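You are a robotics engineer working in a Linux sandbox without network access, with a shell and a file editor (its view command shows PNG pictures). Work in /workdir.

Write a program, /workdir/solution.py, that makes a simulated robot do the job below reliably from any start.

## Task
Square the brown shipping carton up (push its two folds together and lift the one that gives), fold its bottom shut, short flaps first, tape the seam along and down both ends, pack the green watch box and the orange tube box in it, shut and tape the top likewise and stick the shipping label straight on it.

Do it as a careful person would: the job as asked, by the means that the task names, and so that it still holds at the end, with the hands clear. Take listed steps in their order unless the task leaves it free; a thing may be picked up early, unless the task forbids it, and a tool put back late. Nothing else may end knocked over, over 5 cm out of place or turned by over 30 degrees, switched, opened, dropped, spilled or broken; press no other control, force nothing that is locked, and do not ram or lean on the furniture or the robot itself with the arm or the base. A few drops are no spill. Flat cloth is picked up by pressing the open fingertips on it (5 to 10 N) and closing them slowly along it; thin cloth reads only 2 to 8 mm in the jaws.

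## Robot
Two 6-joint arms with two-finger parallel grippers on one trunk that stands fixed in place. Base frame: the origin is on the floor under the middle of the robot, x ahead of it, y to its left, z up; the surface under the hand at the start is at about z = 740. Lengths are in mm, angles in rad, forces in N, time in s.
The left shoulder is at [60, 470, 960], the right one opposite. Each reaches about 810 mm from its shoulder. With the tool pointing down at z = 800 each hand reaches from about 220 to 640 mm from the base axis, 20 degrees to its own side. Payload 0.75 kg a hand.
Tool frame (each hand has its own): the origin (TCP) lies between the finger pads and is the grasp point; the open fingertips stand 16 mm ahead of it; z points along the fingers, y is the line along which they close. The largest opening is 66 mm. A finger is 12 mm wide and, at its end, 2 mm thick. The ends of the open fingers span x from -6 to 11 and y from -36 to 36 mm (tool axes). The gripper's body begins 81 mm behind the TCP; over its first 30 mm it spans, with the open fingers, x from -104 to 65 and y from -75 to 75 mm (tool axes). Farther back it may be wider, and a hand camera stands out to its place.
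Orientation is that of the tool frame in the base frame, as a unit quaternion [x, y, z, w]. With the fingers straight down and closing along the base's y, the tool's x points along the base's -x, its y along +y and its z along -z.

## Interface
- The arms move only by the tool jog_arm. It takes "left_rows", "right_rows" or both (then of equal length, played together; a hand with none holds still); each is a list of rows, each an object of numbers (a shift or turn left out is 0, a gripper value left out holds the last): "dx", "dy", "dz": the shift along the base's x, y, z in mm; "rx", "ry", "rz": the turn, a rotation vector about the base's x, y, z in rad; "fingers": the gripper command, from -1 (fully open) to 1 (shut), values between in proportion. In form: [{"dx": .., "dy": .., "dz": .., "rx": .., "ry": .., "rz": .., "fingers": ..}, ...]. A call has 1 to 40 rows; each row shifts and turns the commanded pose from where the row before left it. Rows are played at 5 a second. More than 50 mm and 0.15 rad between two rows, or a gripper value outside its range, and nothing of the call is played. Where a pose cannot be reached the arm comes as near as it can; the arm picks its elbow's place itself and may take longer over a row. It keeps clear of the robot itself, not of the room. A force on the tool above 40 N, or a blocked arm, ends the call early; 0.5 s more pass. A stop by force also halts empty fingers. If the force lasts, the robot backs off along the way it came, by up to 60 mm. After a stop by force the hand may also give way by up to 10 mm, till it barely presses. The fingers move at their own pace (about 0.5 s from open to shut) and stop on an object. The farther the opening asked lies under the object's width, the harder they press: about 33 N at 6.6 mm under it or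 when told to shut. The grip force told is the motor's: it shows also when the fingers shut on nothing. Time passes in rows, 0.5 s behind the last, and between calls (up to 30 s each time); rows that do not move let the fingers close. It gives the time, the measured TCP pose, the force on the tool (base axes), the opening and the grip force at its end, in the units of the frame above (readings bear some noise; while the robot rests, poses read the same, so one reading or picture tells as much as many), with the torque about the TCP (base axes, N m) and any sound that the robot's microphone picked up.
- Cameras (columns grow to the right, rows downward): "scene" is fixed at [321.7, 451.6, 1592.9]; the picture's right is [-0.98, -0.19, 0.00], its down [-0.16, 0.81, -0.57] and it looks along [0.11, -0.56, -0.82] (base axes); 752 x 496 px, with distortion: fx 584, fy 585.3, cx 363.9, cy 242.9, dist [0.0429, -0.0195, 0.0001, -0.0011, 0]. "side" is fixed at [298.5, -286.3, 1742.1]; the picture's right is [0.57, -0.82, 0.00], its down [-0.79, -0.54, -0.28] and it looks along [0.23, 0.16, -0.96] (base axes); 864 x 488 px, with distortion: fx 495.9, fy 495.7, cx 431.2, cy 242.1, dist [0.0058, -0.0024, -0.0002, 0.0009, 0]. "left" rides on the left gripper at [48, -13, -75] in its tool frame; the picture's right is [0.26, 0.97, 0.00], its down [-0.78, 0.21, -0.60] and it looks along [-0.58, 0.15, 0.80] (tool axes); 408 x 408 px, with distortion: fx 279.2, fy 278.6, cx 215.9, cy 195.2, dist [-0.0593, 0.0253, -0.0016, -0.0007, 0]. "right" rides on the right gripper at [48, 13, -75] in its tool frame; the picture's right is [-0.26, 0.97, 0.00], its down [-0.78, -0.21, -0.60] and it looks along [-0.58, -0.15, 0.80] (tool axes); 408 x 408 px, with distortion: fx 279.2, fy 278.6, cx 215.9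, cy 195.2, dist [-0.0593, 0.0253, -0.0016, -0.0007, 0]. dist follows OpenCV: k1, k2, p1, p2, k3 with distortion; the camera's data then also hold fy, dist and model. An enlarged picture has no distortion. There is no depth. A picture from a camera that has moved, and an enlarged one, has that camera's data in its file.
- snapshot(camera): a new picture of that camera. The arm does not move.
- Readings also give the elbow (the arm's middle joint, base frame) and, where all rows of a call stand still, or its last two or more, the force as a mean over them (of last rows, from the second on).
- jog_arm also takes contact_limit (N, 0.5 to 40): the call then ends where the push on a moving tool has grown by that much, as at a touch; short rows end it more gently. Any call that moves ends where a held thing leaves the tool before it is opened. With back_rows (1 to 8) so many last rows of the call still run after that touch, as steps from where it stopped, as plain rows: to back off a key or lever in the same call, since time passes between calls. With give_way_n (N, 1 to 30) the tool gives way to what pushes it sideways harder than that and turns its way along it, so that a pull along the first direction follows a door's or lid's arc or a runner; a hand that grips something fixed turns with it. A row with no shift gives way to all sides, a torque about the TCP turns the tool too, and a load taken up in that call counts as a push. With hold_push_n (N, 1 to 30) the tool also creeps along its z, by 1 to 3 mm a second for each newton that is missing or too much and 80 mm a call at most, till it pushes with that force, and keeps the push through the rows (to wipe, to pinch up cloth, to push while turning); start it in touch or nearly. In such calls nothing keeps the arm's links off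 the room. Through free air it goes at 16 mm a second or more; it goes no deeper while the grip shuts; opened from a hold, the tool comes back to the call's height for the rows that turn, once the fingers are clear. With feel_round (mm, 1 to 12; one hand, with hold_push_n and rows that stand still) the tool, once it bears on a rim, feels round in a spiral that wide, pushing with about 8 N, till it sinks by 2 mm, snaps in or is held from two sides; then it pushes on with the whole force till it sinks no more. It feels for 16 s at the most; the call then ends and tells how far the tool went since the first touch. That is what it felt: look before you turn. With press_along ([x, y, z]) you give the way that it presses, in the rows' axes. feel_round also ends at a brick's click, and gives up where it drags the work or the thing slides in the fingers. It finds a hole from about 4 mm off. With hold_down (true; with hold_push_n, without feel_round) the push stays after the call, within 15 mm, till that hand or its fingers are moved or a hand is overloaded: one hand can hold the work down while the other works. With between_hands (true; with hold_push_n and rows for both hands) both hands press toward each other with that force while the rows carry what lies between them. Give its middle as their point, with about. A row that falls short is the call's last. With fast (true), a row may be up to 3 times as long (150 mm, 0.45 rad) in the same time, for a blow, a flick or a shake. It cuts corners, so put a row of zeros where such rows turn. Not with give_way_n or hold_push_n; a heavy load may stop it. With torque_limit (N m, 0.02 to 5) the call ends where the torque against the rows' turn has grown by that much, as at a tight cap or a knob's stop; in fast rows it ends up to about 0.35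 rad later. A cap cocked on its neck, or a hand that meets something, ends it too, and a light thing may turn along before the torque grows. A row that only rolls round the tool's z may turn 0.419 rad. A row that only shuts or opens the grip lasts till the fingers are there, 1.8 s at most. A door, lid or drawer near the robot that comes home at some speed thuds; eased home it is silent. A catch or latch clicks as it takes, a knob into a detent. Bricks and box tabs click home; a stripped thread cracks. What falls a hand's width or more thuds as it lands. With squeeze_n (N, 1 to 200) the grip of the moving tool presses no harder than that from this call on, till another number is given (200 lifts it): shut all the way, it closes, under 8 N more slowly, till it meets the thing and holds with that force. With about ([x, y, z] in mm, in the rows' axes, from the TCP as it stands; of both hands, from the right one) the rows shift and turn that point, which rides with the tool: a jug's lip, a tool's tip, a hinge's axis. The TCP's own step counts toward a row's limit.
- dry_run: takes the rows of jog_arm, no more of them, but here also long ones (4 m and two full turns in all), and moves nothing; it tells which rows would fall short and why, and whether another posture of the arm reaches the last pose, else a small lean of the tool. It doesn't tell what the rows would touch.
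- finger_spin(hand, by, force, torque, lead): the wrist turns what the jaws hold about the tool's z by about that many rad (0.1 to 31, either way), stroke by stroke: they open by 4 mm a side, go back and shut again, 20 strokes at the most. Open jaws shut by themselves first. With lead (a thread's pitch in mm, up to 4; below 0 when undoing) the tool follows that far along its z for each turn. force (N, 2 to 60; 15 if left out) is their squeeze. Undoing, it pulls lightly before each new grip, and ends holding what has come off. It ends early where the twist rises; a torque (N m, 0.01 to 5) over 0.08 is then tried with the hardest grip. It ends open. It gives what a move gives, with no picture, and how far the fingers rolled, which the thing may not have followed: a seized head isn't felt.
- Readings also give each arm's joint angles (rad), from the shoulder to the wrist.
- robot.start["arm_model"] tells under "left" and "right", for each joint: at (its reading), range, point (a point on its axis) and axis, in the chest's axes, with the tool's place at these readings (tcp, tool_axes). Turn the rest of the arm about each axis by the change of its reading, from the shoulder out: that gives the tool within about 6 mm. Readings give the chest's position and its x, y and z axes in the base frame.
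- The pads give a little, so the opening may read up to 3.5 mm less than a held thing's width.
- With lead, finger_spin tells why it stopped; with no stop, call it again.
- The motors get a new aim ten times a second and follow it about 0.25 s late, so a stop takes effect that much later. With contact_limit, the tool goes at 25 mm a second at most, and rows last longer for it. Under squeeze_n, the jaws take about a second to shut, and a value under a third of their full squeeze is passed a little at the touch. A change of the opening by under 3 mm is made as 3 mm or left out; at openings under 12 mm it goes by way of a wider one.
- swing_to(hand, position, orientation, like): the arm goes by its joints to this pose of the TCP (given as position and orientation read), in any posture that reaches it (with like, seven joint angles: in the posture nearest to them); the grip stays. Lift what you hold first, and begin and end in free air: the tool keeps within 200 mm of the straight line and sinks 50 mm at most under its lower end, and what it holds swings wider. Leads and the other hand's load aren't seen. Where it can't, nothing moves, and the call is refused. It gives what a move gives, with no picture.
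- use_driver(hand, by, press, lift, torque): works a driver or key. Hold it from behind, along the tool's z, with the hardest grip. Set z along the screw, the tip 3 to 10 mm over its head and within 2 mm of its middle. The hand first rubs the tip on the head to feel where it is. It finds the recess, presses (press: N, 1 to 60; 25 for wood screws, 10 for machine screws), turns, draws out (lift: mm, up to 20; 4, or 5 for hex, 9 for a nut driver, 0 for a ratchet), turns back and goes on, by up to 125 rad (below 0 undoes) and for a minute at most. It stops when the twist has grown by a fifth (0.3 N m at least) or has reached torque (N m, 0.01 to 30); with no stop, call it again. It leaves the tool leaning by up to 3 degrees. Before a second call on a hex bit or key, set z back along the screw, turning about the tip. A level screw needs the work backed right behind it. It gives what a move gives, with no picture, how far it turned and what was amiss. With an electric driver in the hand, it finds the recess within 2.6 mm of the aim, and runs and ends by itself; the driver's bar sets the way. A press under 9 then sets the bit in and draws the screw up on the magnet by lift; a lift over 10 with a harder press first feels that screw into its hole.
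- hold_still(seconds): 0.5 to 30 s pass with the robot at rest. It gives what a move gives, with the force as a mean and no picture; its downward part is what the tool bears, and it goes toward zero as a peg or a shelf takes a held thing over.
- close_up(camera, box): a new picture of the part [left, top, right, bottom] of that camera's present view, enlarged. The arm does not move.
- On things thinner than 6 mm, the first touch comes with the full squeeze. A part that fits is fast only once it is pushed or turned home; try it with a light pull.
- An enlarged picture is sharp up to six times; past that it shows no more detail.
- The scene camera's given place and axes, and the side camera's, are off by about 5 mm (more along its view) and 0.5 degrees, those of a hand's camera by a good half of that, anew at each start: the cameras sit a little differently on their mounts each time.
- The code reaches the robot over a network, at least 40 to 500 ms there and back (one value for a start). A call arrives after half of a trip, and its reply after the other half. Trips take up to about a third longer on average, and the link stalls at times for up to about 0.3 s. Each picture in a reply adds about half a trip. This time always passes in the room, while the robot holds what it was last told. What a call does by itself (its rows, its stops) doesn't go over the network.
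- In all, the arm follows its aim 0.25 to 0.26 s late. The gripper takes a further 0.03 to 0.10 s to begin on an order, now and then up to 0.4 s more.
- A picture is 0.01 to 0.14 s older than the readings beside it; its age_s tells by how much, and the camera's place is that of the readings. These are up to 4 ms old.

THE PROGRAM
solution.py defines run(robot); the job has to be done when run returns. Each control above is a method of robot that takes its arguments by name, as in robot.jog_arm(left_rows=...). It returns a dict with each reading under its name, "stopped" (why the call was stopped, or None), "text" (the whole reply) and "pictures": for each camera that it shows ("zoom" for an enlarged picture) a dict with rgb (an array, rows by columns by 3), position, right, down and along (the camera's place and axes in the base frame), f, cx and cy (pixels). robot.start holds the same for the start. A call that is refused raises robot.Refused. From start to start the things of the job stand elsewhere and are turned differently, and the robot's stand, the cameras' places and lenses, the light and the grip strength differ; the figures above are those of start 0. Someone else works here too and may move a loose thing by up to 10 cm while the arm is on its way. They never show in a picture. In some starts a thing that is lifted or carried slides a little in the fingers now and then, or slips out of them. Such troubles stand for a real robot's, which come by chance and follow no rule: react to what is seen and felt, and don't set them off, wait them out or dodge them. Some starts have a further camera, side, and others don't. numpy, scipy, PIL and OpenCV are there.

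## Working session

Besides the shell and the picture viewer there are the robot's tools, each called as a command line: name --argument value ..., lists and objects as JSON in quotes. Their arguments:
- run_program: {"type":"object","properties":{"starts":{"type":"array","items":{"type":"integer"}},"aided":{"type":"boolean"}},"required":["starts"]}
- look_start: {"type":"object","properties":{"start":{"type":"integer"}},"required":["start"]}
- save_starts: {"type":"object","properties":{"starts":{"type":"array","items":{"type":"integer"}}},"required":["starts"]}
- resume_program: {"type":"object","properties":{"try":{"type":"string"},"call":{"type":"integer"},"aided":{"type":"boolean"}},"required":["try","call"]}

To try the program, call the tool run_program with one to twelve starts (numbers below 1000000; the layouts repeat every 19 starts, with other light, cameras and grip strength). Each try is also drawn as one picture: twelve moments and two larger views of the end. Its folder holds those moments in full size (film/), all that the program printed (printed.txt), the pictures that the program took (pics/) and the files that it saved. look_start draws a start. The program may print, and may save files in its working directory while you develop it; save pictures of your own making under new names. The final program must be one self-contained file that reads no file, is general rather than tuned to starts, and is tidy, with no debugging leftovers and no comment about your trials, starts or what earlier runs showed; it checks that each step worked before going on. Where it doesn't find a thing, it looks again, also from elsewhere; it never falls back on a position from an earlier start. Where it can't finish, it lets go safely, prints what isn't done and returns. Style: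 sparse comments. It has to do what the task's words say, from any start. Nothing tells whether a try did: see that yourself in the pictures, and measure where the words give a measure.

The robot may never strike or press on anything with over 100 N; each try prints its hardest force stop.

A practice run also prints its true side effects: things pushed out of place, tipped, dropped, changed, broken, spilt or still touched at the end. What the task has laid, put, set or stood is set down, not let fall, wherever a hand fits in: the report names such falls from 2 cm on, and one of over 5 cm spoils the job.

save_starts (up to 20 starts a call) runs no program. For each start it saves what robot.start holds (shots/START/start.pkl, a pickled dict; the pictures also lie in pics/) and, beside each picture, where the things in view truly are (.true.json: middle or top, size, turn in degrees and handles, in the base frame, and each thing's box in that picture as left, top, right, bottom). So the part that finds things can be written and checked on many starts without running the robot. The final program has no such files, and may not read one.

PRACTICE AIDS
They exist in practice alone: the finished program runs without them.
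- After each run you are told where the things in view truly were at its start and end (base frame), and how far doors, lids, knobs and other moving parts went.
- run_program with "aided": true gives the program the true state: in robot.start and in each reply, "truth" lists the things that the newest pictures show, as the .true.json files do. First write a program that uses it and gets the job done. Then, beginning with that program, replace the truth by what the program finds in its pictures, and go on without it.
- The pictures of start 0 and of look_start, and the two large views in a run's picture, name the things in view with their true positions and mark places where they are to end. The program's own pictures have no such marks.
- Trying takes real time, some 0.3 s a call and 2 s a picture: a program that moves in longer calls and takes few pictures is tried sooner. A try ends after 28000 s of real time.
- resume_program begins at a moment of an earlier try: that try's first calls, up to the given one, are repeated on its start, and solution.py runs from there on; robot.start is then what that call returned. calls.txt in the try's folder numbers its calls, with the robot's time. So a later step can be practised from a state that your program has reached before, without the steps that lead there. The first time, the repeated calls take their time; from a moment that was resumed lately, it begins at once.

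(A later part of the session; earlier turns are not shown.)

run_program --starts '[1,2,3,5,6,7,8,9,10,11,15,16]' --aided true

```text
start 1: the program ran to its end; ended at 967 s after 658 calls; force stops 1, the hardest at 45 N; side effects: none; picture: runs/057_start1/film.png
truly, at the start (base frame, mm): brown shipping carton middle [387.0, -117.0, 742.0], turned -115.0 degrees; green watch box middle [409.0, 146.0, 770.0], turned 73.0 degrees; brown shipping carton inside top [344.0, -98.0, 818.0], turned -115.0 degrees; orange tube box middle [402.0, 275.0, 768.0], turned 111.0 degrees; shipping label middle [526.0, 94.0, 815.0], turned -68.0 degrees; brown shipping carton back wall middle [324.0, -253.0, 751.0], turned to 178.0 degrees (shut 90.0, open 0.0); brown shipping carton left wall middle [400.0, -90.0, 748.0], turned to 2.0 degrees (shut 90.0, open 0.0); brown shipping carton back top flap middle [407.0, -292.0, 751.0], turned to 0.0 degrees (shut 90.0, open 0.0); order board middle [319.0, 205.0, 744.0], turned -93.0 degrees; brown shipping carton front top flap middle [470.0, -156.0, 742.0], turned to 0.0 degrees (shut 90.0, open 0.0); brown shipping carton left top flap middle [479.0, -127.0, 748.0], turned to 0.0 degrees (shut 90.0, open 0.0); brown shipping carton back bottom flap middle [241.0, -215.0, 751.0], turned to 0.0 degrees (shut 90.0, open 0.0); brown shipping carton front bottom flap middle [304.0, -79.0, 742.0], turned to 0.0 degrees (shut 90.0, open 0.0); brown shipping carton left bottom flap middle [320.0, -53.0, 748.0], turned to 0.0 degrees (shut 90.0, open 0.0); label feeder middle [550.0, 104.0, 777.0], turned -68.0 degrees; red tape gun middle [381.0, -522.0, 769.0], turned 3.0 degrees
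truly, at the end (base frame, mm): brown shipping carton middle [387.0, -30.0, 869.0], turned -175.0 degrees; green watch box middle [409.0, 146.0, 770.0], turned 73.0 degrees; brown shipping carton inside top [394.0, -107.0, 916.0], turned -175.0 degrees; orange tube box middle [402.0, 275.0, 768.0], turned 111.0 degrees; shipping label middle [526.0, 94.0, 815.0], turned -68.0 degrees; brown shipping carton right bottom flap middle [323.0, -115.0, 918.0], turned to 89.9 degrees (shut 90.0, open 0.0); brown shipping carton back bottom flap middle [393.0, -146.0, 922.0], turned to 90.2 degrees (shut 90.0, open 0.0); brown shipping carton front bottom flap middle [391.0, -68.0, 922.0], turned to 90.1 degrees (shut 90.0, open 0.0); brown shipping carton right wall middle [285.0, -117.0, 869.0], turned to 88.0 degrees (shut 90.0, open 0.0); brown shipping carton left bottom flap middle [460.0, -100.0, 918.0], turned to 91.0 degrees (shut 90.0, open 0.0); brown shipping carton back wall middle [396.0, -184.0, 869.0], turned to 92.0 degrees (shut 90.0, open 0.0); order board middle [319.0, 205.0, 744.0], turned -93.0 degrees; brown shipping carton left wall middle [498.0, -98.0, 869.0], turned to 88.0 degrees (shut 90.0, open 0.0); brown shipping carton right top flap middle [285.0, -117.0, 782.0], turned to -0.0 degrees (shut 90.0, open 0.0); brown shipping carton back top flap middle [396.0, -183.0, 778.0], turned to 0.8 degrees (shut 90.0, open 0.0); green shorts middle [614.0, 364.0, 773.0], its own corners (two of the hem, then the upper outer ends) [[604.0, 318.0, 741.0], [734.0, 327.0, 741.0], [733.0, 432.0, 746.0], [584.0, 457.0, 742.0]], the middle of its top edge [690.0, 384.0, 741.0], 18% lying open
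truly, parts that move: brown shipping carton back wall turns from 90 (shut) to 0 (open) degrees: 178 at the start, 45 to 178 on the way, 92 at the end; brown shipping carton left wall turns from 90 (shut) to 0 (open) degrees: 2 at the start, 2 to 135 on the way, 88 at the end; brown shipping carton back top flap turns from 90 (shut) to 0 (open) degrees: 0 at the start, -2.5 to 8.4 on the way, 0.8 at the end; brown shipping carton front top flap turns from 90 (shut) to 0 (open) degrees: 0 at the start, -2.5 to 2.1 on the way, 2 at the end; brown shipping carton left top flap turns from 90 (shut) to 0 (open) degrees: 0 at the start, 0 to 0 on the way, 0 at the end; brown shipping carton back bottom flap turns from 90 (shut) to 0 (open) degrees: 0 at the start, -85.4 to 90.4 on the way, 90.2 at the end; brown shipping carton front bottom flap turns from 90 (shut) to 0 (open) degrees: 0 at the start, -5.7 to 90.4 on the way, 90.1 at the end; brown shipping carton left bottom flap turns from 90 (shut) to 0 (open) degrees: 0 at the start, 0 to 166.9 on the way, 91 at the end

start 2: the program ran to its end; ended at 1279 s after 830 calls; force stops 0; side effects: none; picture: runs/057_start2/film.png
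truly, at the start (base frame, mm): brown shipping carton middle [452.0, -154.0, 742.0], turned -93.0 degrees; green watch box middle [367.0, 266.0, 770.0], turned 20.0 degrees; brown shipping carton inside top [405.0, -151.0, 818.0], turned -93.0 degrees; orange tube box middle [503.0, 209.0, 768.0], turned -124.0 degrees; shipping label middle [614.0, 163.0, 815.0], turned -96.0 degrees; brown shipping carton left bottom flap middle [366.0, -118.0, 748.0], turned to 0.0 degrees (shut 90.0, open 0.0); brown shipping carton front bottom flap middle [361.0, -148.0, 742.0], turned to 0.0 degrees (shut 90.0, open 0.0); brown shipping carton left wall middle [454.0, -124.0, 748.0], turned to 2.0 degrees (shut 90.0, open 0.0); brown shipping carton back bottom flap middle [352.0, -298.0, 751.0], turned to 0.0 degrees (shut 90.0, open 0.0); brown shipping carton back wall middle [443.0, -303.0, 751.0], turned to 178.0 degrees (shut 90.0, open 0.0); brown shipping carton right bottom flap middle [354.0, -328.0, 744.0], turned to -0.0 degrees (shut 90.0, open 0.0); brown shipping carton left top flap middle [541.0, -129.0, 748.0], turned to 0.0 degrees (shut 90.0, open 0.0); brown shipping carton front top flap middle [543.0, -159.0, 742.0], turned to 0.0 degrees (shut 90.0, open 0.0); brown shipping carton right wall middle [441.0, -333.0, 744.0], turned to 2.0 degrees (shut 90.0, open 0.0); order board middle [409.0, 217.0, 744.0], turned -99.0 degrees; brown shipping carton back top flap middle [534.0, -309.0, 751.0], turned to 0.0 degrees (shut 90.0, open 0.0)
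truly, at the end (base frame, mm): brown shipping carton middle [383.0, -7.0, 795.0], turned 3.0 degrees; green watch box middle [388.0, -107.0, 768.0], turned 107.0 degrees; brown shipping carton inside top [386.0, -84.0, 748.0], turned 3.0 degrees; orange tube box middle [391.0, -92.0, 808.0], turned 92.0 degrees; shipping label middle [381.0, -48.0, 850.0], turned -88.0 degrees; brown shipping carton back top flap middle [389.0, -123.0, 848.0], turned to 90.2 degrees (shut 90.0, open 0.0); brown shipping carton right top flap middle [456.0, -81.0, 844.0], turned to 89.9 degrees (shut 90.0, open 0.0); brown shipping carton front top flap middle [384.0, -45.0, 848.0], turned to 90.0 degrees (shut 90.0, open 0.0); brown shipping carton left top flap middle [318.0, -87.0, 844.0], turned to 90.7 degrees (shut 90.0, open 0.0); brown shipping carton back wall middle [391.0, -161.0, 795.0], turned to 90.6 degrees (shut 90.0, open 0.0); brown shipping carton right wall middle [494.0, -79.0, 795.0], turned to 89.4 degrees (shut 90.0, open 0.0); brown shipping carton left wall middle [280.0, -89.0, 795.0], turned to 89.4 degrees (shut 90.0, open 0.0); brown shipping carton back bottom flap middle [389.0, -122.0, 742.0], turned to 90.0 degrees (shut 90.0, open 0.0); brown shipping carton left bottom flap middle [318.0, -87.0, 745.0], turned to 89.7 degrees (shut 90.0, open 0.0); brown shipping carton front bottom flap middle [384.0, -45.0, 742.0], turned to 90.0 degrees (shut 90.0, open 0.0); order board middle [409.0, 217.0, 744.0], turned -99.0 degrees
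truly, parts that move: brown shipping carton left bottom flap turns from 90 (shut) to 0 (open) degrees: 0 at the start, 0 to 165.7 on the way, 89.7 at the end; brown shipping carton front bottom flap turns from 90 (shut) to 0 (open) degrees: 0 at the start, -4.5 to 90.1 on the way, 90 at the end; brown shipping carton left wall turns from 90 (shut) to 0 (open) degrees: 2 at the start, 2 to 135 on the way, 89.4 at the end; brown shipping carton back bottom flap turns from 90 (shut) to 0 (open) degrees: 0 at the start, -90.5 to 90.4 on the way, 90 at the end; brown shipping carton back wall turns from 90 (shut) to 0 (open) degrees: 178 at the start, 45 to 178 on the way, 90.6 at the end; brown shipping carton right bottom flap turns from 90 (shut) to 0 (open) degrees: -0 at the start, -0 to 168.4 on the way, 89.7 at the end; brown shipping carton left top flap turns from 90 (shut) to 0 (open) degrees: 0 at the start, 0 to 166.7 on the way, 90.7 at the end; brown shipping carton front top flap turns from 90 (shut) to 0 (open) degrees: 0 at the start, -67.9 to 90 on the way, 90 at the end

start 3: the program ran to its end; ended at 1109 s after 555 calls; force stops 0; side effects: none; picture: runs/057_start3/film.png
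truly, at the start (base frame, mm): brown shipping carton middle [448.0, -181.0, 742.0], turned -62.0 degrees; green watch box middle [355.0, 156.0, 770.0], turned 29.0 degrees; brown shipping carton inside top [406.0, -203.0, 818.0], turned -62.0 degrees; orange tube box middle [484.0, 79.0, 768.0], turned -121.0 degrees; shipping label middle [621.0, 72.0, 815.0], turned -90.0 degrees; brown shipping carton left bottom flap middle [357.0, -195.0, 748.0], turned to 0.0 degrees (shut 90.0, open 0.0); brown shipping carton front bottom flap middle [367.0, -223.0, 742.0], turned to 0.0 degrees (shut 90.0, open 0.0); brown shipping carton left wall middle [434.0, -154.0, 748.0], turned to 2.0 degrees (shut 90.0, open 0.0); order board middle [425.0, 120.0, 744.0], turned -106.0 degrees; brown shipping carton back bottom flap middle [437.0, -356.0, 751.0], turned to 0.0 degrees (shut 90.0, open 0.0); brown shipping carton left top flap middle [511.0, -113.0, 748.0], turned to 0.0 degrees (shut 90.0, open 0.0); brown shipping carton front top flap middle [529.0, -138.0, 742.0], turned to 0.0 degrees (shut 90.0, open 0.0); brown shipping carton back wall middle [518.0, -313.0, 751.0], turned to 178.0 degrees (shut 90.0, open 0.0); brown shipping carton right bottom flap middle [455.0, -381.0, 744.0], turned to -0.0 degrees (shut 90.0, open 0.0); brown shipping carton right wall middle [532.0, -340.0, 744.0], turned to 2.0 degrees (shut 90.0, open 0.0); brown shipping carton back top flap middle [599.0, -271.0, 751.0], turned to 0.0 degrees (shut 90.0, open 0.0)
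truly, at the end (base frame, mm): brown shipping carton middle [399.0, -21.0, 795.0], turned 0.0 degrees; green watch box middle [355.0, 156.0, 770.0], turned 29.0 degrees; brown shipping carton inside top [399.0, -98.0, 748.0], turned 0.0 degrees; orange tube box middle [484.0, 79.0, 768.0], turned -121.0 degrees; shipping label middle [621.0, 72.0, 815.0], turned -90.0 degrees; brown shipping carton back top flap middle [402.0, -198.0, 879.0], turned to -36.2 degrees (shut 90.0, open 0.0); brown shipping carton left top flap middle [293.0, -98.0, 882.0], turned to 0.1 degrees (shut 90.0, open 0.0); brown shipping carton back wall middle [402.0, -175.0, 795.0], turned to 91.2 degrees (shut 90.0, open 0.0); brown shipping carton left wall middle [293.0, -98.0, 795.0], turned to 88.8 degrees (shut 90.0, open 0.0); brown shipping carton right top flap middle [507.0, -98.0, 882.0], turned to 0.3 degrees (shut 90.0, open 0.0); brown shipping carton front top flap middle [399.0, -1.0, 880.0], turned to -33.0 degrees (shut 90.0, open 0.0); brown shipping carton left bottom flap middle [332.0, -97.0, 746.0], turned to 90.0 degrees (shut 90.0, open 0.0); brown shipping carton back bottom flap middle [402.0, -137.0, 742.0], turned to 90.3 degrees (shut 90.0, open 0.0); brown shipping carton right wall middle [507.0, -98.0, 795.0], turned to 88.8 degrees (shut 90.0, open 0.0); brown shipping carton front bottom flap middle [399.0, -60.0, 742.0], turned to 90.3 degrees (shut 90.0, open 0.0); brown shipping carton right bottom flap middle [469.0, -99.0, 746.0], turned to 90.0 degrees (shut 90.0, open 0.0)
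truly, parts that move: brown shipping carton left bottom flap turns from 90 (shut) to 0 (open) degrees: 0 at the start, 0 to 166.1 on the way, 90 at the end; brown shipping carton front bottom flap turns from 90 (shut) to 0 (open) degrees: 0 at the start, -4.4 to 90.3 on the way, 90.3 at the end; brown shipping carton left wall turns from 90 (shut) to 0 (open) degrees: 2 at the start, 2 to 135 on the way, 88.8 at the end; brown shipping carton back bottom flap turns from 90 (shut) to 0 (open) degrees: 0 at the start, -57.7 to 90.5 on the way, 90.3 at the end; brown shipping carton left top flap turns from 90 (shut) to 0 (open) degrees: 0 at the start, 0 to 0.1 on the way, 0.1 at the end; brown shipping carton front top flap turns from 90 (shut) to 0 (open) degrees: 0 at the start, -67.9 to 3 on the way, -33 at the end; brown shipping carton back wall turns from 90 (shut) to 0 (open) degrees: 178 at the start, 45 to 178 on the way, 91.2 at the end; brown shipping carton right bottom flap turns from 90 (shut) to 0 (open) degrees: -0 at the start, -0.1 to 166.8 on the way, 90 at the end

start 5: the program ran to its end; ended at 957 s after 479 calls; force stops 0; side effects: none; picture: runs/057_start5/film.png
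truly, at the start (base frame, mm): brown shipping carton middle [378.0, -127.0, 742.0], turned -83.0 degrees; green watch box middle [333.0, 130.0, 768.0], turned -163.0 degrees; brown shipping carton inside top [331.0, -133.0, 818.0], turned -83.0 degrees; orange tube box middle [468.0, 262.0, 768.0], turned -81.0 degrees; shipping label middle [575.0, 116.0, 815.0], turned -83.0 degrees; order board middle [396.0, 208.0, 744.0], turned -105.0 degrees; label feeder middle [601.0, 119.0, 777.0], turned -83.0 degrees; brown shipping carton left wall middle [374.0, -97.0, 748.0], turned to 2.0 degrees (shut 90.0, open 0.0); brown shipping carton left bottom flap middle [287.0, -108.0, 748.0], turned to 0.0 degrees (shut 90.0, open 0.0); brown shipping carton front bottom flap middle [287.0, -138.0, 742.0], turned to 0.0 degrees (shut 90.0, open 0.0); brown shipping carton left top flap middle [461.0, -87.0, 748.0], turned to 0.0 degrees (shut 90.0, open 0.0); brown shipping carton front top flap middle [468.0, -117.0, 742.0], turned to 0.0 degrees (shut 90.0, open 0.0); brown shipping carton back wall middle [395.0, -276.0, 751.0], turned to 178.0 degrees (shut 90.0, open 0.0); brown shipping carton back bottom flap middle [304.0, -287.0, 751.0], turned to 0.0 degrees (shut 90.0, open 0.0); brown shipping carton right wall middle [399.0, -306.0, 744.0], turned to 2.0 degrees (shut 90.0, open 0.0); brown shipping carton back top flap middle [486.0, -266.0, 751.0], turned to 0.0 degrees (shut 90.0, open 0.0)
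truly, at the end (base frame, mm): brown shipping carton middle [368.0, -16.0, 795.0], turned 0.0 degrees; green watch box middle [333.0, 130.0, 768.0], turned -163.0 degrees; brown shipping carton inside top [368.0, -93.0, 748.0], turned 0.0 degrees; orange tube box middle [468.0, 262.0, 768.0], turned -81.0 degrees; shipping label middle [575.0, 116.0, 815.0], turned -83.0 degrees; brown shipping carton back top flap middle [371.0, -191.0, 879.0], turned to -35.0 degrees (shut 90.0, open 0.0); brown shipping carton left top flap middle [263.0, -93.0, 882.0], turned to 0.0 degrees (shut 90.0, open 0.0); brown shipping carton back wall middle [371.0, -170.0, 795.0], turned to 91.3 degrees (shut 90.0, open 0.0); red tape gun middle [423.0, -491.0, 769.0], turned 11.0 degrees; brown shipping carton right top flap middle [476.0, -92.0, 882.0], turned to -0.0 degrees (shut 90.0, open 0.0); brown shipping carton left wall middle [263.0, -93.0, 795.0], turned to 88.7 degrees (shut 90.0, open 0.0); brown shipping carton back bottom flap middle [371.0, -131.0, 742.0], turned to 90.3 degrees (shut 90.0, open 0.0); order board middle [396.0, 208.0, 744.0], turned -105.0 degrees; brown shipping carton left bottom flap middle [301.0, -92.0, 746.0], turned to 90.0 degrees (shut 90.0, open 0.0); brown shipping carton right wall middle [476.0, -93.0, 795.0], turned to 88.7 degrees (shut 90.0, open 0.0); brown shipping carton front top flap middle [368.0, 5.0, 880.0], turned to -32.3 degrees (shut 90.0, open 0.0)
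truly, parts that move: brown shipping carton left wall turns from 90 (shut) to 0 (open) degrees: 2 at the start, 2 to 135 on the way, 88.7 at the end; brown shipping carton left bottom flap turns from 90 (shut) to 0 (open) degrees: 0 at the start, 0 to 166.4 on the way, 90 at the end; brown shipping carton front bottom flap turns from 90 (shut) to 0 (open) degrees: 0 at the start, -3.5 to 90.2 on the way, 90.2 at the end; brown shipping carton left top flap turns from 90 (shut) to 0 (open) degrees: 0 at the start, 0 to 0 on the way, 0 at the end; brown shipping carton front top flap turns from 90 (shut) to 0 (open) degrees: 0 at the start, -66.5 to 2.7 on the way, -32.3 at the end; brown shipping carton back wall turns from 90 (shut) to 0 (open) degrees: 178 at the start, 45 to 178 on the way, 91.3 at the end; brown shipping carton back bottom flap turns from 90 (shut) to 0 (open) degrees: 0 at the start, -88.2 to 90.4 on the way, 90.3 at the end; brown shipping carton right wall turns from 90 (shut) to 0 (open) degrees: 2 at the start, 2 to 135 on the way, 88.7 at the end

start 6: the program ran to its end; ended at 1151 s after 767 calls; force stops 0; side effects: none; picture: runs/057_start6/film.png
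truly, at the start (base frame, mm): brown shipping carton middle [486.0, -38.0, 742.0], turned -92.0 degrees; green watch box middle [337.0, 223.0, 770.0], turned -167.0 degrees; brown shipping carton inside top [439.0, -36.0, 818.0], turned -92.0 degrees; orange tube box middle [499.0, 169.0, 768.0], turned 73.0 degrees; shipping label middle [604.0, 190.0, 815.0], turned -90.0 degrees; order board middle [420.0, 220.0, 744.0], turned -90.0 degrees; brown shipping carton front bottom flap middle [394.0, -34.0, 742.0], turned to 0.0 degrees (shut 90.0, open 0.0); brown shipping carton left bottom flap middle [399.0, -4.0, 748.0], turned to 0.0 degrees (shut 90.0, open 0.0); brown shipping carton back bottom flap middle [389.0, -184.0, 751.0], turned to 0.0 degrees (shut 90.0, open 0.0); brown shipping carton left wall middle [487.0, -8.0, 748.0], turned to 2.0 degrees (shut 90.0, open 0.0); brown shipping carton back wall middle [480.0, -187.0, 751.0], turned to 178.0 degrees (shut 90.0, open 0.0); label feeder middle [630.0, 190.0, 777.0], turned -90.0 degrees; brown shipping carton left top flap middle [574.0, -11.0, 748.0], turned to 0.0 degrees (shut 90.0, open 0.0); brown shipping carton front top flap middle [577.0, -41.0, 742.0], turned to 0.0 degrees (shut 90.0, open 0.0); brown shipping carton back top flap middle [571.0, -191.0, 751.0], turned to 0.0 degrees (shut 90.0, open 0.0)
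truly, at the end (base frame, mm): brown shipping carton middle [420.0, -22.0, 795.0], turned -5.0 degrees; green watch box middle [406.0, -119.0, 767.0], turned 99.0 degrees; brown shipping carton inside top [413.0, -99.0, 748.0], turned -5.0 degrees; orange tube box middle [409.0, -115.0, 806.0], turned -96.0 degrees; shipping label middle [414.0, -60.0, 850.0], turned -96.0 degrees; brown shipping carton left top flap middle [345.0, -92.0, 844.0], turned to 89.9 degrees (shut 90.0, open 0.0); brown shipping carton left wall middle [307.0, -89.0, 795.0], turned to 89.8 degrees (shut 90.0, open 0.0); brown shipping carton front top flap middle [417.0, -60.0, 848.0], turned to 90.2 degrees (shut 90.0, open 0.0); brown shipping carton back top flap middle [410.0, -137.0, 848.0], turned to 90.2 degrees (shut 90.0, open 0.0); brown shipping carton back wall middle [406.0, -175.0, 795.0], turned to 90.2 degrees (shut 90.0, open 0.0); brown shipping carton right top flap middle [482.0, -105.0, 844.0], turned to 89.9 degrees (shut 90.0, open 0.0); brown shipping carton left bottom flap middle [345.0, -92.0, 745.0], turned to 89.7 degrees (shut 90.0, open 0.0); brown shipping carton front bottom flap middle [417.0, -60.0, 742.0], turned to 90.0 degrees (shut 90.0, open 0.0); brown shipping carton back bottom flap middle [410.0, -137.0, 742.0], turned to 90.0 degrees (shut 90.0, open 0.0); brown shipping carton right wall middle [520.0, -108.0, 795.0], turned to 89.8 degrees (shut 90.0, open 0.0); order board middle [420.0, 220.0, 744.0], turned -90.0 degrees
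truly, parts that move: brown shipping carton front bottom flap turns from 90 (shut) to 0 (open) degrees: 0 at the start, -5 to 90.7 on the way, 90 at the end; brown shipping carton left bottom flap turns from 90 (shut) to 0 (open) degrees: 0 at the start, 0 to 167.6 on the way, 89.7 at the end; brown shipping carton back bottom flap turns from 90 (shut) to 0 (open) degrees: 0 at the start, -86.3 to 90.7 on the way, 90 at the end; brown shipping carton left wall turns from 90 (shut) to 0 (open) degrees: 2 at the start, 2 to 135 on the way, 89.8 at the end; brown shipping carton back wall turns from 90 (shut) to 0 (open) degrees: 178 at the start, 45 to 178 on the way, 90.2 at the end; brown shipping carton left top flap turns from 90 (shut) to 0 (open) degrees: 0 at the start, 0 to 166.4 on the way, 89.9 at the end; brown shipping carton front top flap turns from 90 (shut) to 0 (open) degrees: 0 at the start, -68.9 to 90.3 on the way, 90.2 at the end; brown shipping carton back top flap turns from 90 (shut) to 0 (open) degrees: 0 at the start, -71.4 to 90.3 on the way, 90.2 at the end

start 7: the program ran to its end; ended at 744 s after 398 calls; force stops 0; side effects: none; picture: runs/057_start7/film.png
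truly, at the start (base frame, mm): brown shipping carton middle [421.0, -81.0, 742.0], turned -68.0 degrees; green watch box middle [308.0, 314.0, 770.0], turned 12.0 degrees; brown shipping carton inside top [377.0, -99.0, 818.0], turned -68.0 degrees; orange tube box middle [452.0, 242.0, 768.0], turned 82.0 degrees; shipping label middle [563.0, 163.0, 815.0], turned -91.0 degrees; brown shipping carton left bottom flap middle [328.0, -86.0, 748.0], turned to 0.0 degrees (shut 90.0, open 0.0); order board middle [357.0, 230.0, 744.0], turned -97.0 degrees; brown shipping carton front bottom flap middle [336.0, -115.0, 742.0], turned to 0.0 degrees (shut 90.0, open 0.0); brown shipping carton left wall middle [409.0, -53.0, 748.0], turned to 2.0 degrees (shut 90.0, open 0.0); brown shipping carton left top flap middle [491.0, -21.0, 748.0], turned to 0.0 degrees (shut 90.0, open 0.0); brown shipping carton back bottom flap middle [391.0, -254.0, 751.0], turned to 0.0 degrees (shut 90.0, open 0.0); brown shipping carton front top flap middle [505.0, -47.0, 742.0], turned to 0.0 degrees (shut 90.0, open 0.0); brown shipping carton back wall middle [476.0, -221.0, 751.0], turned to 178.0 degrees (shut 90.0, open 0.0); brown shipping carton right bottom flap middle [406.0, -281.0, 744.0], turned to -0.0 degrees (shut 90.0, open 0.0); brown shipping carton right wall middle [487.0, -249.0, 744.0], turned to 2.0 degrees (shut 90.0, open 0.0); label feeder middle [589.0, 163.0, 777.0], turned -91.0 degrees
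truly, at the end (base frame, mm): brown shipping carton middle [362.0, 13.0, 869.0], turned -179.0 degrees; green watch box middle [308.0, 314.0, 770.0], turned 12.0 degrees; brown shipping carton inside top [363.0, -63.0, 916.0], turned -179.0 degrees; orange tube box middle [452.0, 242.0, 768.0], turned 82.0 degrees; shipping label middle [563.0, 163.0, 815.0], turned -91.0 degrees; brown shipping carton back bottom flap middle [358.0, -109.0, 945.0], turned to 53.5 degrees (shut 90.0, open 0.0); brown shipping carton right bottom flap middle [291.0, -66.0, 916.0], turned to 93.6 degrees (shut 90.0, open 0.0); brown shipping carton front bottom flap middle [362.0, -17.0, 946.0], turned to 52.0 degrees (shut 90.0, open 0.0); brown shipping carton back wall middle [358.0, -140.0, 869.0], turned to 92.6 degrees (shut 90.0, open 0.0); brown shipping carton left bottom flap middle [429.0, -60.0, 917.0], turned to 92.5 degrees (shut 90.0, open 0.0); brown shipping carton right wall middle [253.0, -66.0, 869.0], turned to 87.4 degrees (shut 90.0, open 0.0); order board middle [357.0, 230.0, 744.0], turned -97.0 degrees; brown shipping carton left wall middle [467.0, -61.0, 869.0], turned to 87.4 degrees (shut 90.0, open 0.0); brown shipping carton back top flap middle [358.0, -140.0, 778.0], turned to 0.5 degrees (shut 90.0, open 0.0); brown shipping carton right top flap middle [253.0, -65.0, 782.0], turned to -0.0 degrees (shut 90.0, open 0.0)
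truly, parts that move: brown shipping carton left bottom flap turns from 90 (shut) to 0 (open) degrees: 0 at the start, 0 to 166.4 on the way, 92.5 at the end; brown shipping carton front bottom flap turns from 90 (shut) to 0 (open) degrees: 0 at the start, -4.3 to 89.2 on the way, 52 at the end; brown shipping carton left wall turns from 90 (shut) to 0 (open) degrees: 2 at the start, 2 to 135 on the way, 87.4 at the end; brown shipping carton left top flap turns from 90 (shut) to 0 (open) degrees: 0 at the start, 0 to 0 on the way, 0 at the end; brown shipping carton back bottom flap turns from 90 (shut) to 0 (open) degrees: 0 at the start, -86.3 to 90.7 on the way, 53.5 at the end; brown shipping carton front top flap turns from 90 (shut) to 0 (open) degrees: 0 at the start, -2.7 to 2.7 on the way, 1.9 at the end; brown shipping carton back wall turns from 90 (shut) to 0 (open) degrees: 178 at the start, 45 to 178 on the way, 92.6 at the end; brown shipping carton right bottom flap turns from 90 (shut) to 0 (open) degrees: -0 at the start, -0 to 168.4 on the way, 93.6 at the end

start 8: the program crashed; ended at 858 s after 441 calls; force stops 0; side effects: none; picture: runs/057_start8/film.png
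truly, at the start (base frame, mm): green watch box middle [324.0, 153.0, 770.0], turned -9.0 degrees; brown shipping carton inside top [452.0, -366.0, 818.0], turned 68.0 degrees; orange tube box middle [456.0, 17.0, 768.0], turned -176.0 degrees; shipping label middle [566.0, 10.0, 815.0], turned -83.0 degrees; brown shipping carton left wall middle [397.0, -376.0, 748.0], turned to 2.0 degrees (shut 90.0, open 0.0); brown shipping carton left bottom flap middle [478.0, -408.0, 748.0], turned to 0.0 degrees (shut 90.0, open 0.0); brown shipping carton front bottom flap middle [493.0, -382.0, 742.0], turned to 0.0 degrees (shut 90.0, open 0.0); brown shipping carton left top flap middle [316.0, -344.0, 748.0], turned to 0.0 degrees (shut 90.0, open 0.0); brown shipping carton front top flap middle [323.0, -315.0, 742.0], turned to 0.0 degrees (shut 90.0, open 0.0); brown shipping carton back wall middle [463.0, -209.0, 751.0], turned to 178.0 degrees (shut 90.0, open 0.0); brown shipping carton back bottom flap middle [548.0, -242.0, 751.0], turned to 0.0 degrees (shut 90.0, open 0.0); brown shipping carton right wall middle [474.0, -181.0, 744.0], turned to 2.0 degrees (shut 90.0, open 0.0); brown shipping carton back top flap middle [378.0, -175.0, 751.0], turned to 0.0 degrees (shut 90.0, open 0.0); red tape gun middle [460.0, -629.0, 769.0], turned 3.0 degrees; brown shipping carton right top flap middle [393.0, -149.0, 744.0], turned to -0.0 degrees (shut 90.0, open 0.0); carton leaflet middle [811.0, -279.0, 873.0], turned -79.0 degrees
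truly, at the end (base frame, mm): brown shipping carton middle [405.0, -55.0, 849.0], turned -91.0 degrees; green watch box middle [324.0, 153.0, 770.0], turned -9.0 degrees; brown shipping carton inside top [450.0, -133.0, 846.0], turned -91.0 degrees; orange tube box middle [456.0, 17.0, 768.0], turned -176.0 degrees; shipping label middle [566.0, 10.0, 815.0], turned -83.0 degrees; brown shipping carton right top flap middle [316.0, -134.0, 955.0], turned to 0.1 degrees (shut 90.0, open 0.0); brown shipping carton back top flap middle [310.0, -207.0, 848.0], turned to 0.2 degrees (shut 90.0, open 0.0); brown shipping carton right wall middle [403.0, -136.0, 955.0], turned to 88.0 degrees (shut 90.0, open 0.0); brown shipping carton back wall middle [402.0, -209.0, 848.0], turned to 92.0 degrees (shut 90.0, open 0.0); brown shipping carton right bottom flap middle [452.0, -137.0, 917.0], turned to 90.6 degrees (shut 90.0, open 0.0); brown shipping carton back bottom flap middle [455.0, -172.0, 850.0], turned to 90.3 degrees (shut 90.0, open 0.0); brown shipping carton front top flap middle [313.0, -54.0, 849.0], turned to 1.0 degrees (shut 90.0, open 0.0); brown shipping carton front bottom flap middle [457.0, -94.0, 847.0], turned to 90.1 degrees (shut 90.0, open 0.0); brown shipping carton left bottom flap middle [452.0, -130.0, 780.0], turned to 90.0 degrees (shut 90.0, open 0.0); brown shipping carton left top flap middle [316.0, -127.0, 742.0], turned to 1.1 degrees (shut 90.0, open 0.0); brown shipping carton left wall middle [403.0, -129.0, 742.0], turned to 88.0 degrees (shut 90.0, open 0.0)
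truly, parts that move: brown shipping carton left wall turns from 90 (shut) to 0 (open) degrees: 2 at the start, 2 to 135 on the way, 88 at the end; brown shipping carton left bottom flap turns from 90 (shut) to 0 (open) degrees: 0 at the start, 0 to 167.4 on the way, 90 at the end; brown shipping carton front bottom flap turns from 90 (shut) to 0 (open) degrees: 0 at the start, -10.4 to 90.1 on the way, 90.1 at the end; brown shipping carton left top flap turns from 90 (shut) to 0 (open) degrees: 0 at the start, 0 to 1.4 on the way, 1.1 at the end; brown shipping carton front top flap turns from 90 (shut) to 0 (open) degrees: 0 at the start, -2.9 to 4.6 on the way, 1 at the end; brown shipping carton back wall turns from 90 (shut) to 0 (open) degrees: 178 at the start, 45 to 178 on the way, 92 at the end; brown shipping carton back bottom flap turns from 90 (shut) to 0 (open) degrees: 0 at the start, -60.6 to 90.4 on the way, 90.3 at the end; brown shipping carton right wall turns from 90 (shut) to 0 (open) degrees: 2 at the start, 2 to 135 on the way, 88 at the end
Traceback (most recent call last):
  File "solution.py", line 2605, in run
    xrun(robot, Dev, 99, STATE)
    ~~~~^^^^^^^^^^^^^^^^^^^^^^^
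  File "solution.py", line 2587, in xrun
    job.persist(step)
    ~~~~~~~~~~~^^^^^^
  File "solution.py", line 2284, in persist
    return step()
  File "solution.py", line 1943, in turn_over
    self.quarter_roll(box.p, box.R, True, 1)
                      ^^^^^
AttributeError: 'NoneType' object has no attribute 'p'

start 9: the program ran to its end; ended at 580 s after 319 calls; force stops 0; side effects: none; picture: runs/057_start9/film.png
truly, at the start (base frame, mm): brown shipping carton middle [399.0, -127.0, 742.0], turned -52.0 degrees; green watch box middle [382.0, 108.0, 770.0], turned 179.0 degrees; brown shipping carton inside top [362.0, -156.0, 818.0], turned -52.0 degrees; orange tube box middle [473.0, 160.0, 768.0], turned -76.0 degrees; shipping label middle [566.0, 126.0, 815.0], turned -82.0 degrees; order board middle [381.0, 152.0, 744.0], turned -88.0 degrees; brown shipping carton left bottom flap middle [312.0, -156.0, 748.0], turned to 0.0 degrees (shut 90.0, open 0.0); brown shipping carton left wall middle [381.0, -103.0, 748.0], turned to 2.0 degrees (shut 90.0, open 0.0); brown shipping carton front bottom flap middle [327.0, -183.0, 742.0], turned to 0.0 degrees (shut 90.0, open 0.0); brown shipping carton left top flap middle [450.0, -50.0, 748.0], turned to 0.0 degrees (shut 90.0, open 0.0); brown shipping carton front top flap middle [472.0, -71.0, 742.0], turned to 0.0 degrees (shut 90.0, open 0.0); label feeder middle [592.0, 130.0, 777.0], turned -82.0 degrees; brown shipping carton back bottom flap middle [418.0, -301.0, 751.0], turned to 0.0 degrees (shut 90.0, open 0.0); brown shipping carton back wall middle [491.0, -246.0, 751.0], turned to 178.0 degrees (shut 90.0, open 0.0); brown shipping carton right bottom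 flap middle [440.0, -323.0, 744.0], turned to -0.0 degrees (shut 90.0, open 0.0); brown shipping carton right wall middle [509.0, -270.0, 744.0], turned to 2.0 degrees (shut 90.0, open 0.0)
truly, at the end (base frame, mm): brown shipping carton middle [385.0, 41.0, 869.0], turned -176.0 degrees; green watch box middle [382.0, 108.0, 770.0], turned 179.0 degrees; brown shipping carton inside top [391.0, -36.0, 916.0], turned -176.0 degrees; orange tube box middle [473.0, 160.0, 768.0], turned -76.0 degrees; shipping label middle [566.0, 126.0, 815.0], turned -82.0 degrees; brown shipping carton back bottom flap middle [388.0, -82.0, 945.0], turned to 53.4 degrees (shut 90.0, open 0.0); brown shipping carton right bottom flap middle [319.0, -43.0, 919.0], turned to 89.2 degrees (shut 90.0, open 0.0); brown shipping carton right wall middle [281.0, -44.0, 869.0], turned to 87.4 degrees (shut 90.0, open 0.0); brown shipping carton front bottom flap middle [388.0, 11.0, 946.0], turned to 51.4 degrees (shut 90.0, open 0.0); brown shipping carton back wall middle [390.0, -113.0, 869.0], turned to 92.6 degrees (shut 90.0, open 0.0); brown shipping carton left bottom flap middle [456.0, -30.0, 917.0], turned to 92.5 degrees (shut 90.0, open 0.0); brown shipping carton right top flap middle [281.0, -44.0, 782.0], turned to -0.0 degrees (shut 90.0, open 0.0); brown shipping carton back top flap middle [390.0, -113.0, 778.0], turned to -0.7 degrees (shut 90.0, open 0.0); brown shipping carton left wall middle [494.0, -28.0, 869.0], turned to 87.4 degrees (shut 90.0, open 0.0); brown shipping carton front top flap middle [385.0, 40.0, 778.0], turned to 1.6 degrees (shut 90.0, open 0.0); order board middle [381.0, 152.0, 744.0], turned -88.0 degrees
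truly, parts that move: brown shipping carton left bottom flap turns from 90 (shut) to 0 (open) degrees: 0 at the start, 0 to 167.7 on the way, 92.5 at the end; brown shipping carton left wall turns from 90 (shut) to 0 (open) degrees: 2 at the start, 2 to 135 on the way, 87.4 at the end; brown shipping carton front bottom flap turns from 90 (shut) to 0 (open) degrees: 0 at the start, -4.7 to 87.9 on the way, 51.4 at the end; brown shipping carton left top flap turns from 90 (shut) to 0 (open) degrees: 0 at the start, 0 to 4.6 on the way, 1 at the end; brown shipping carton front top flap turns from 90 (shut) to 0 (open) degrees: 0 at the start, -2.9 to 9.4 on the way, 1.6 at the end; brown shipping carton back bottom flap turns from 90 (shut) to 0 (open) degrees: 0 at the start, -89.3 to 90.5 on the way, 53.4 at the end; brown shipping carton back wall turns from 90 (shut) to 0 (open) degrees: 178 at the start, 45 to 178 on the way, 92.6 at the end; brown shipping carton right bottom flap turns from 90 (shut) to 0 (open) degrees: -0 at the start, -0 to 167.9 on the way, 89.2 at the end

start 10: the program ran to its end; ended at 1039 s after 664 calls; force stops 1, the hardest at 49 N; side effects: none; picture: runs/057_start10/film.png
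truly, at the start (base frame, mm): brown shipping carton middle [384.0, -96.0, 742.0], turned -85.0 degrees; green watch box middle [329.0, 306.0, 770.0], turned -102.0 degrees; brown shipping carton inside top [338.0, -100.0, 818.0], turned -85.0 degrees; orange tube box middle [430.0, 216.0, 768.0], turned -2.0 degrees; shipping label middle [558.0, 194.0, 815.0], turned -77.0 degrees; order board middle [374.0, 269.0, 744.0], turned -81.0 degrees; label feeder middle [583.0, 200.0, 777.0], turned -77.0 degrees; brown shipping carton left bottom flap middle [295.0, -74.0, 748.0], turned to 0.0 degrees (shut 90.0, open 0.0); brown shipping carton left wall middle [382.0, -66.0, 748.0], turned to 2.0 degrees (shut 90.0, open 0.0); brown shipping carton front bottom flap middle [293.0, -104.0, 742.0], turned to 0.0 degrees (shut 90.0, open 0.0); brown shipping carton left top flap middle [469.0, -59.0, 748.0], turned to 0.0 degrees (shut 90.0, open 0.0); brown shipping carton front top flap middle [475.0, -89.0, 742.0], turned to 0.0 degrees (shut 90.0, open 0.0); brown shipping carton back bottom flap middle [306.0, -254.0, 751.0], turned to 0.0 degrees (shut 90.0, open 0.0); brown shipping carton back wall middle [397.0, -246.0, 751.0], turned to 178.0 degrees (shut 90.0, open 0.0); brown shipping carton back top flap middle [488.0, -238.0, 751.0], turned to 0.0 degrees (shut 90.0, open 0.0)
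truly, at the end (base frame, mm): brown shipping carton middle [367.0, -25.0, 796.0], turned -1.0 degrees; green watch box middle [368.0, -121.0, 765.0], turned 90.0 degrees; brown shipping carton inside top [365.0, -101.0, 748.0], turned -1.0 degrees; orange tube box middle [369.0, -112.0, 805.0], turned 90.0 degrees; shipping label middle [558.0, 194.0, 815.0], turned -77.0 degrees; brown shipping carton back top flap middle [367.0, -201.0, 879.0], turned to -35.9 degrees (shut 90.0, open 0.0); red tape gun middle [444.0, -416.0, 769.0], turned -2.0 degrees; brown shipping carton back wall middle [368.0, -178.0, 795.0], turned to 91.6 degrees (shut 90.0, open 0.0); brown shipping carton right top flap middle [436.0, -104.0, 843.0], turned to 91.7 degrees (shut 90.0, open 0.0); brown shipping carton left top flap middle [261.0, -99.0, 883.0], turned to 0.1 degrees (shut 90.0, open 0.0); order board middle [374.0, 269.0, 744.0], turned -82.0 degrees; brown shipping carton right wall middle [474.0, -104.0, 795.0], turned to 88.4 degrees (shut 90.0, open 0.0); brown shipping carton back bottom flap middle [368.0, -140.0, 742.0], turned to 90.0 degrees (shut 90.0, open 0.0); brown shipping carton left wall middle [261.0, -99.0, 795.0], turned to 88.4 degrees (shut 90.0, open 0.0); brown shipping carton front top flap middle [368.0, -4.0, 881.0], turned to -32.9 degrees (shut 90.0, open 0.0); brown shipping carton right bottom flap middle [436.0, -104.0, 746.0], turned to 89.7 degrees (shut 90.0, open 0.0)
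truly, parts that move: brown shipping carton left bottom flap turns from 90 (shut) to 0 (open) degrees: 0 at the start, 0 to 169.1 on the way, 89.7 at the end; brown shipping carton left wall turns from 90 (shut) to 0 (open) degrees: 2 at the start, 2 to 135 on the way, 88.4 at the end; brown shipping carton front bottom flap turns from 90 (shut) to 0 (open) degrees: 0 at the start, -5.4 to 89.9 on the way, 89.8 at the end; brown shipping carton left top flap turns from 90 (shut) to 0 (open) degrees: 0 at the start, 0 to 0.1 on the way, 0.1 at the end; brown shipping carton front top flap turns from 90 (shut) to 0 (open) degrees: 0 at the start, -69.6 to 16.5 on the way, -32.9 at the end; brown shipping carton back bottom flap turns from 90 (shut) to 0 (open) degrees: 0 at the start, -91.4 to 90.5 on the way, 90 at the end; brown shipping carton back wall turns from 90 (shut) to 0 (open) degrees: 178 at the start, 45 to 178 on the way, 91.6 at the end; brown shipping carton back top flap turns from 90 (shut) to 0 (open) degrees: 0 at the start, -75.4 to 4.6 on the way, -35.9 at the end

start 11: the program ran to its end; ended at 1742 s after 923 calls; force stops 0; side effects: none; picture: runs/057_start11/film.png
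truly, at the start (base frame, mm): brown shipping carton middle [392.0, -130.0, 742.0], turned -81.0 degrees; green watch box middle [315.0, 183.0, 770.0], turned 113.0 degrees; brown shipping carton inside top [346.0, -137.0, 818.0], turned -81.0 degrees; orange tube box middle [426.0, 151.0, 768.0], turned -100.0 degrees; shipping label middle [511.0, 82.0, 815.0], turned -87.0 degrees; brown shipping carton left bottom flap middle [301.0, -114.0, 748.0], turned to 0.0 degrees (shut 90.0, open 0.0); brown shipping carton left wall middle [388.0, -100.0, 748.0], turned to 2.0 degrees (shut 90.0, open 0.0); brown shipping carton front bottom flap middle [302.0, -144.0, 742.0], turned to 0.0 degrees (shut 90.0, open 0.0); order board middle [346.0, 137.0, 744.0], turned -103.0 degrees; brown shipping carton left top flap middle [474.0, -86.0, 748.0], turned to 0.0 degrees (shut 90.0, open 0.0); brown shipping carton front top flap middle [482.0, -116.0, 742.0], turned to 0.0 degrees (shut 90.0, open 0.0); brown shipping carton back bottom flap middle [325.0, -292.0, 751.0], turned to 0.0 degrees (shut 90.0, open 0.0); brown shipping carton back wall middle [415.0, -278.0, 751.0], turned to 178.0 degrees (shut 90.0, open 0.0); brown shipping carton right bottom flap middle [334.0, -321.0, 744.0], turned to -0.0 degrees (shut 90.0, open 0.0); brown shipping carton right wall middle [420.0, -308.0, 744.0], turned to 2.0 degrees (shut 90.0, open 0.0); brown shipping carton back top flap middle [506.0, -264.0, 751.0], turned to 0.0 degrees (shut 90.0, open 0.0)
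truly, at the end (base frame, mm): brown shipping carton middle [368.0, -6.0, 795.0], turned 1.0 degrees; green watch box middle [371.0, -101.0, 764.0], turned -89.0 degrees; brown shipping carton inside top [369.0, -83.0, 748.0], turned 1.0 degrees; orange tube box middle [373.0, -91.0, 804.0], turned -89.0 degrees; shipping label middle [369.0, -47.0, 851.0], turned -89.0 degrees; brown shipping carton left top flap middle [302.0, -83.0, 844.0], turned to 90.1 degrees (shut 90.0, open 0.0); brown shipping carton front top flap middle [368.0, -44.0, 848.0], turned to 90.4 degrees (shut 90.0, open 0.0); brown shipping carton back top flap middle [373.0, -121.0, 848.0], turned to 90.3 degrees (shut 90.0, open 0.0); brown shipping carton left wall middle [264.0, -85.0, 795.0], turned to 88.7 degrees (shut 90.0, open 0.0); brown shipping carton right top flap middle [439.0, -82.0, 842.0], turned to 93.1 degrees (shut 90.0, open 0.0); brown shipping carton back wall middle [374.0, -159.0, 795.0], turned to 91.3 degrees (shut 90.0, open 0.0); brown shipping carton left bottom flap middle [302.0, -83.0, 745.0], turned to 89.7 degrees (shut 90.0, open 0.0); brown shipping carton right wall middle [477.0, -80.0, 795.0], turned to 88.7 degrees (shut 90.0, open 0.0); brown shipping carton front bottom flap middle [368.0, -44.0, 742.0], turned to 90.0 degrees (shut 90.0, open 0.0); brown shipping carton back bottom flap middle [373.0, -121.0, 742.0], turned to 90.0 degrees (shut 90.0, open 0.0); order board middle [346.0, 137.0, 744.0], turned -103.0 degrees
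truly, parts that move: brown shipping carton left bottom flap turns from 90 (shut) to 0 (open) degrees: 0 at the start, 0 to 166.4 on the way, 89.7 at the end; brown shipping carton left wall turns from 90 (shut) to 0 (open) degrees: 2 at the start, 2 to 135 on the way, 88.7 at the end; brown shipping carton front bottom flap turns from 90 (shut) to 0 (open) degrees: 0 at the start, -3.2 to 90.5 on the way, 90 at the end; brown shipping carton left top flap turns from 90 (shut) to 0 (open) degrees: 0 at the start, 0 to 166 on the way, 90.1 at the end; brown shipping carton front top flap turns from 90 (shut) to 0 (open) degrees: 0 at the start, -69.1 to 90.4 on the way, 90.4 at the end; brown shipping carton back bottom flap turns from 90 (shut) to 0 (open) degrees: 0 at the start, -85.1 to 90.6 on the way, 90 at the end; brown shipping carton back wall turns from 90 (shut) to 0 (open) degrees: 178 at the start, 45 to 178 on the way, 91.3 at the end; brown shipping carton right bottom flap turns from 90 (shut) to 0 (open) degrees: -0 at the start, -0 to 167.6 on the way, 89.7 at the end

start 15: the program ran to its end; ended at 1280 s after 761 calls; force stops 1, the hardest at 40 N; side effects: none; picture: runs/057_start15/film.png
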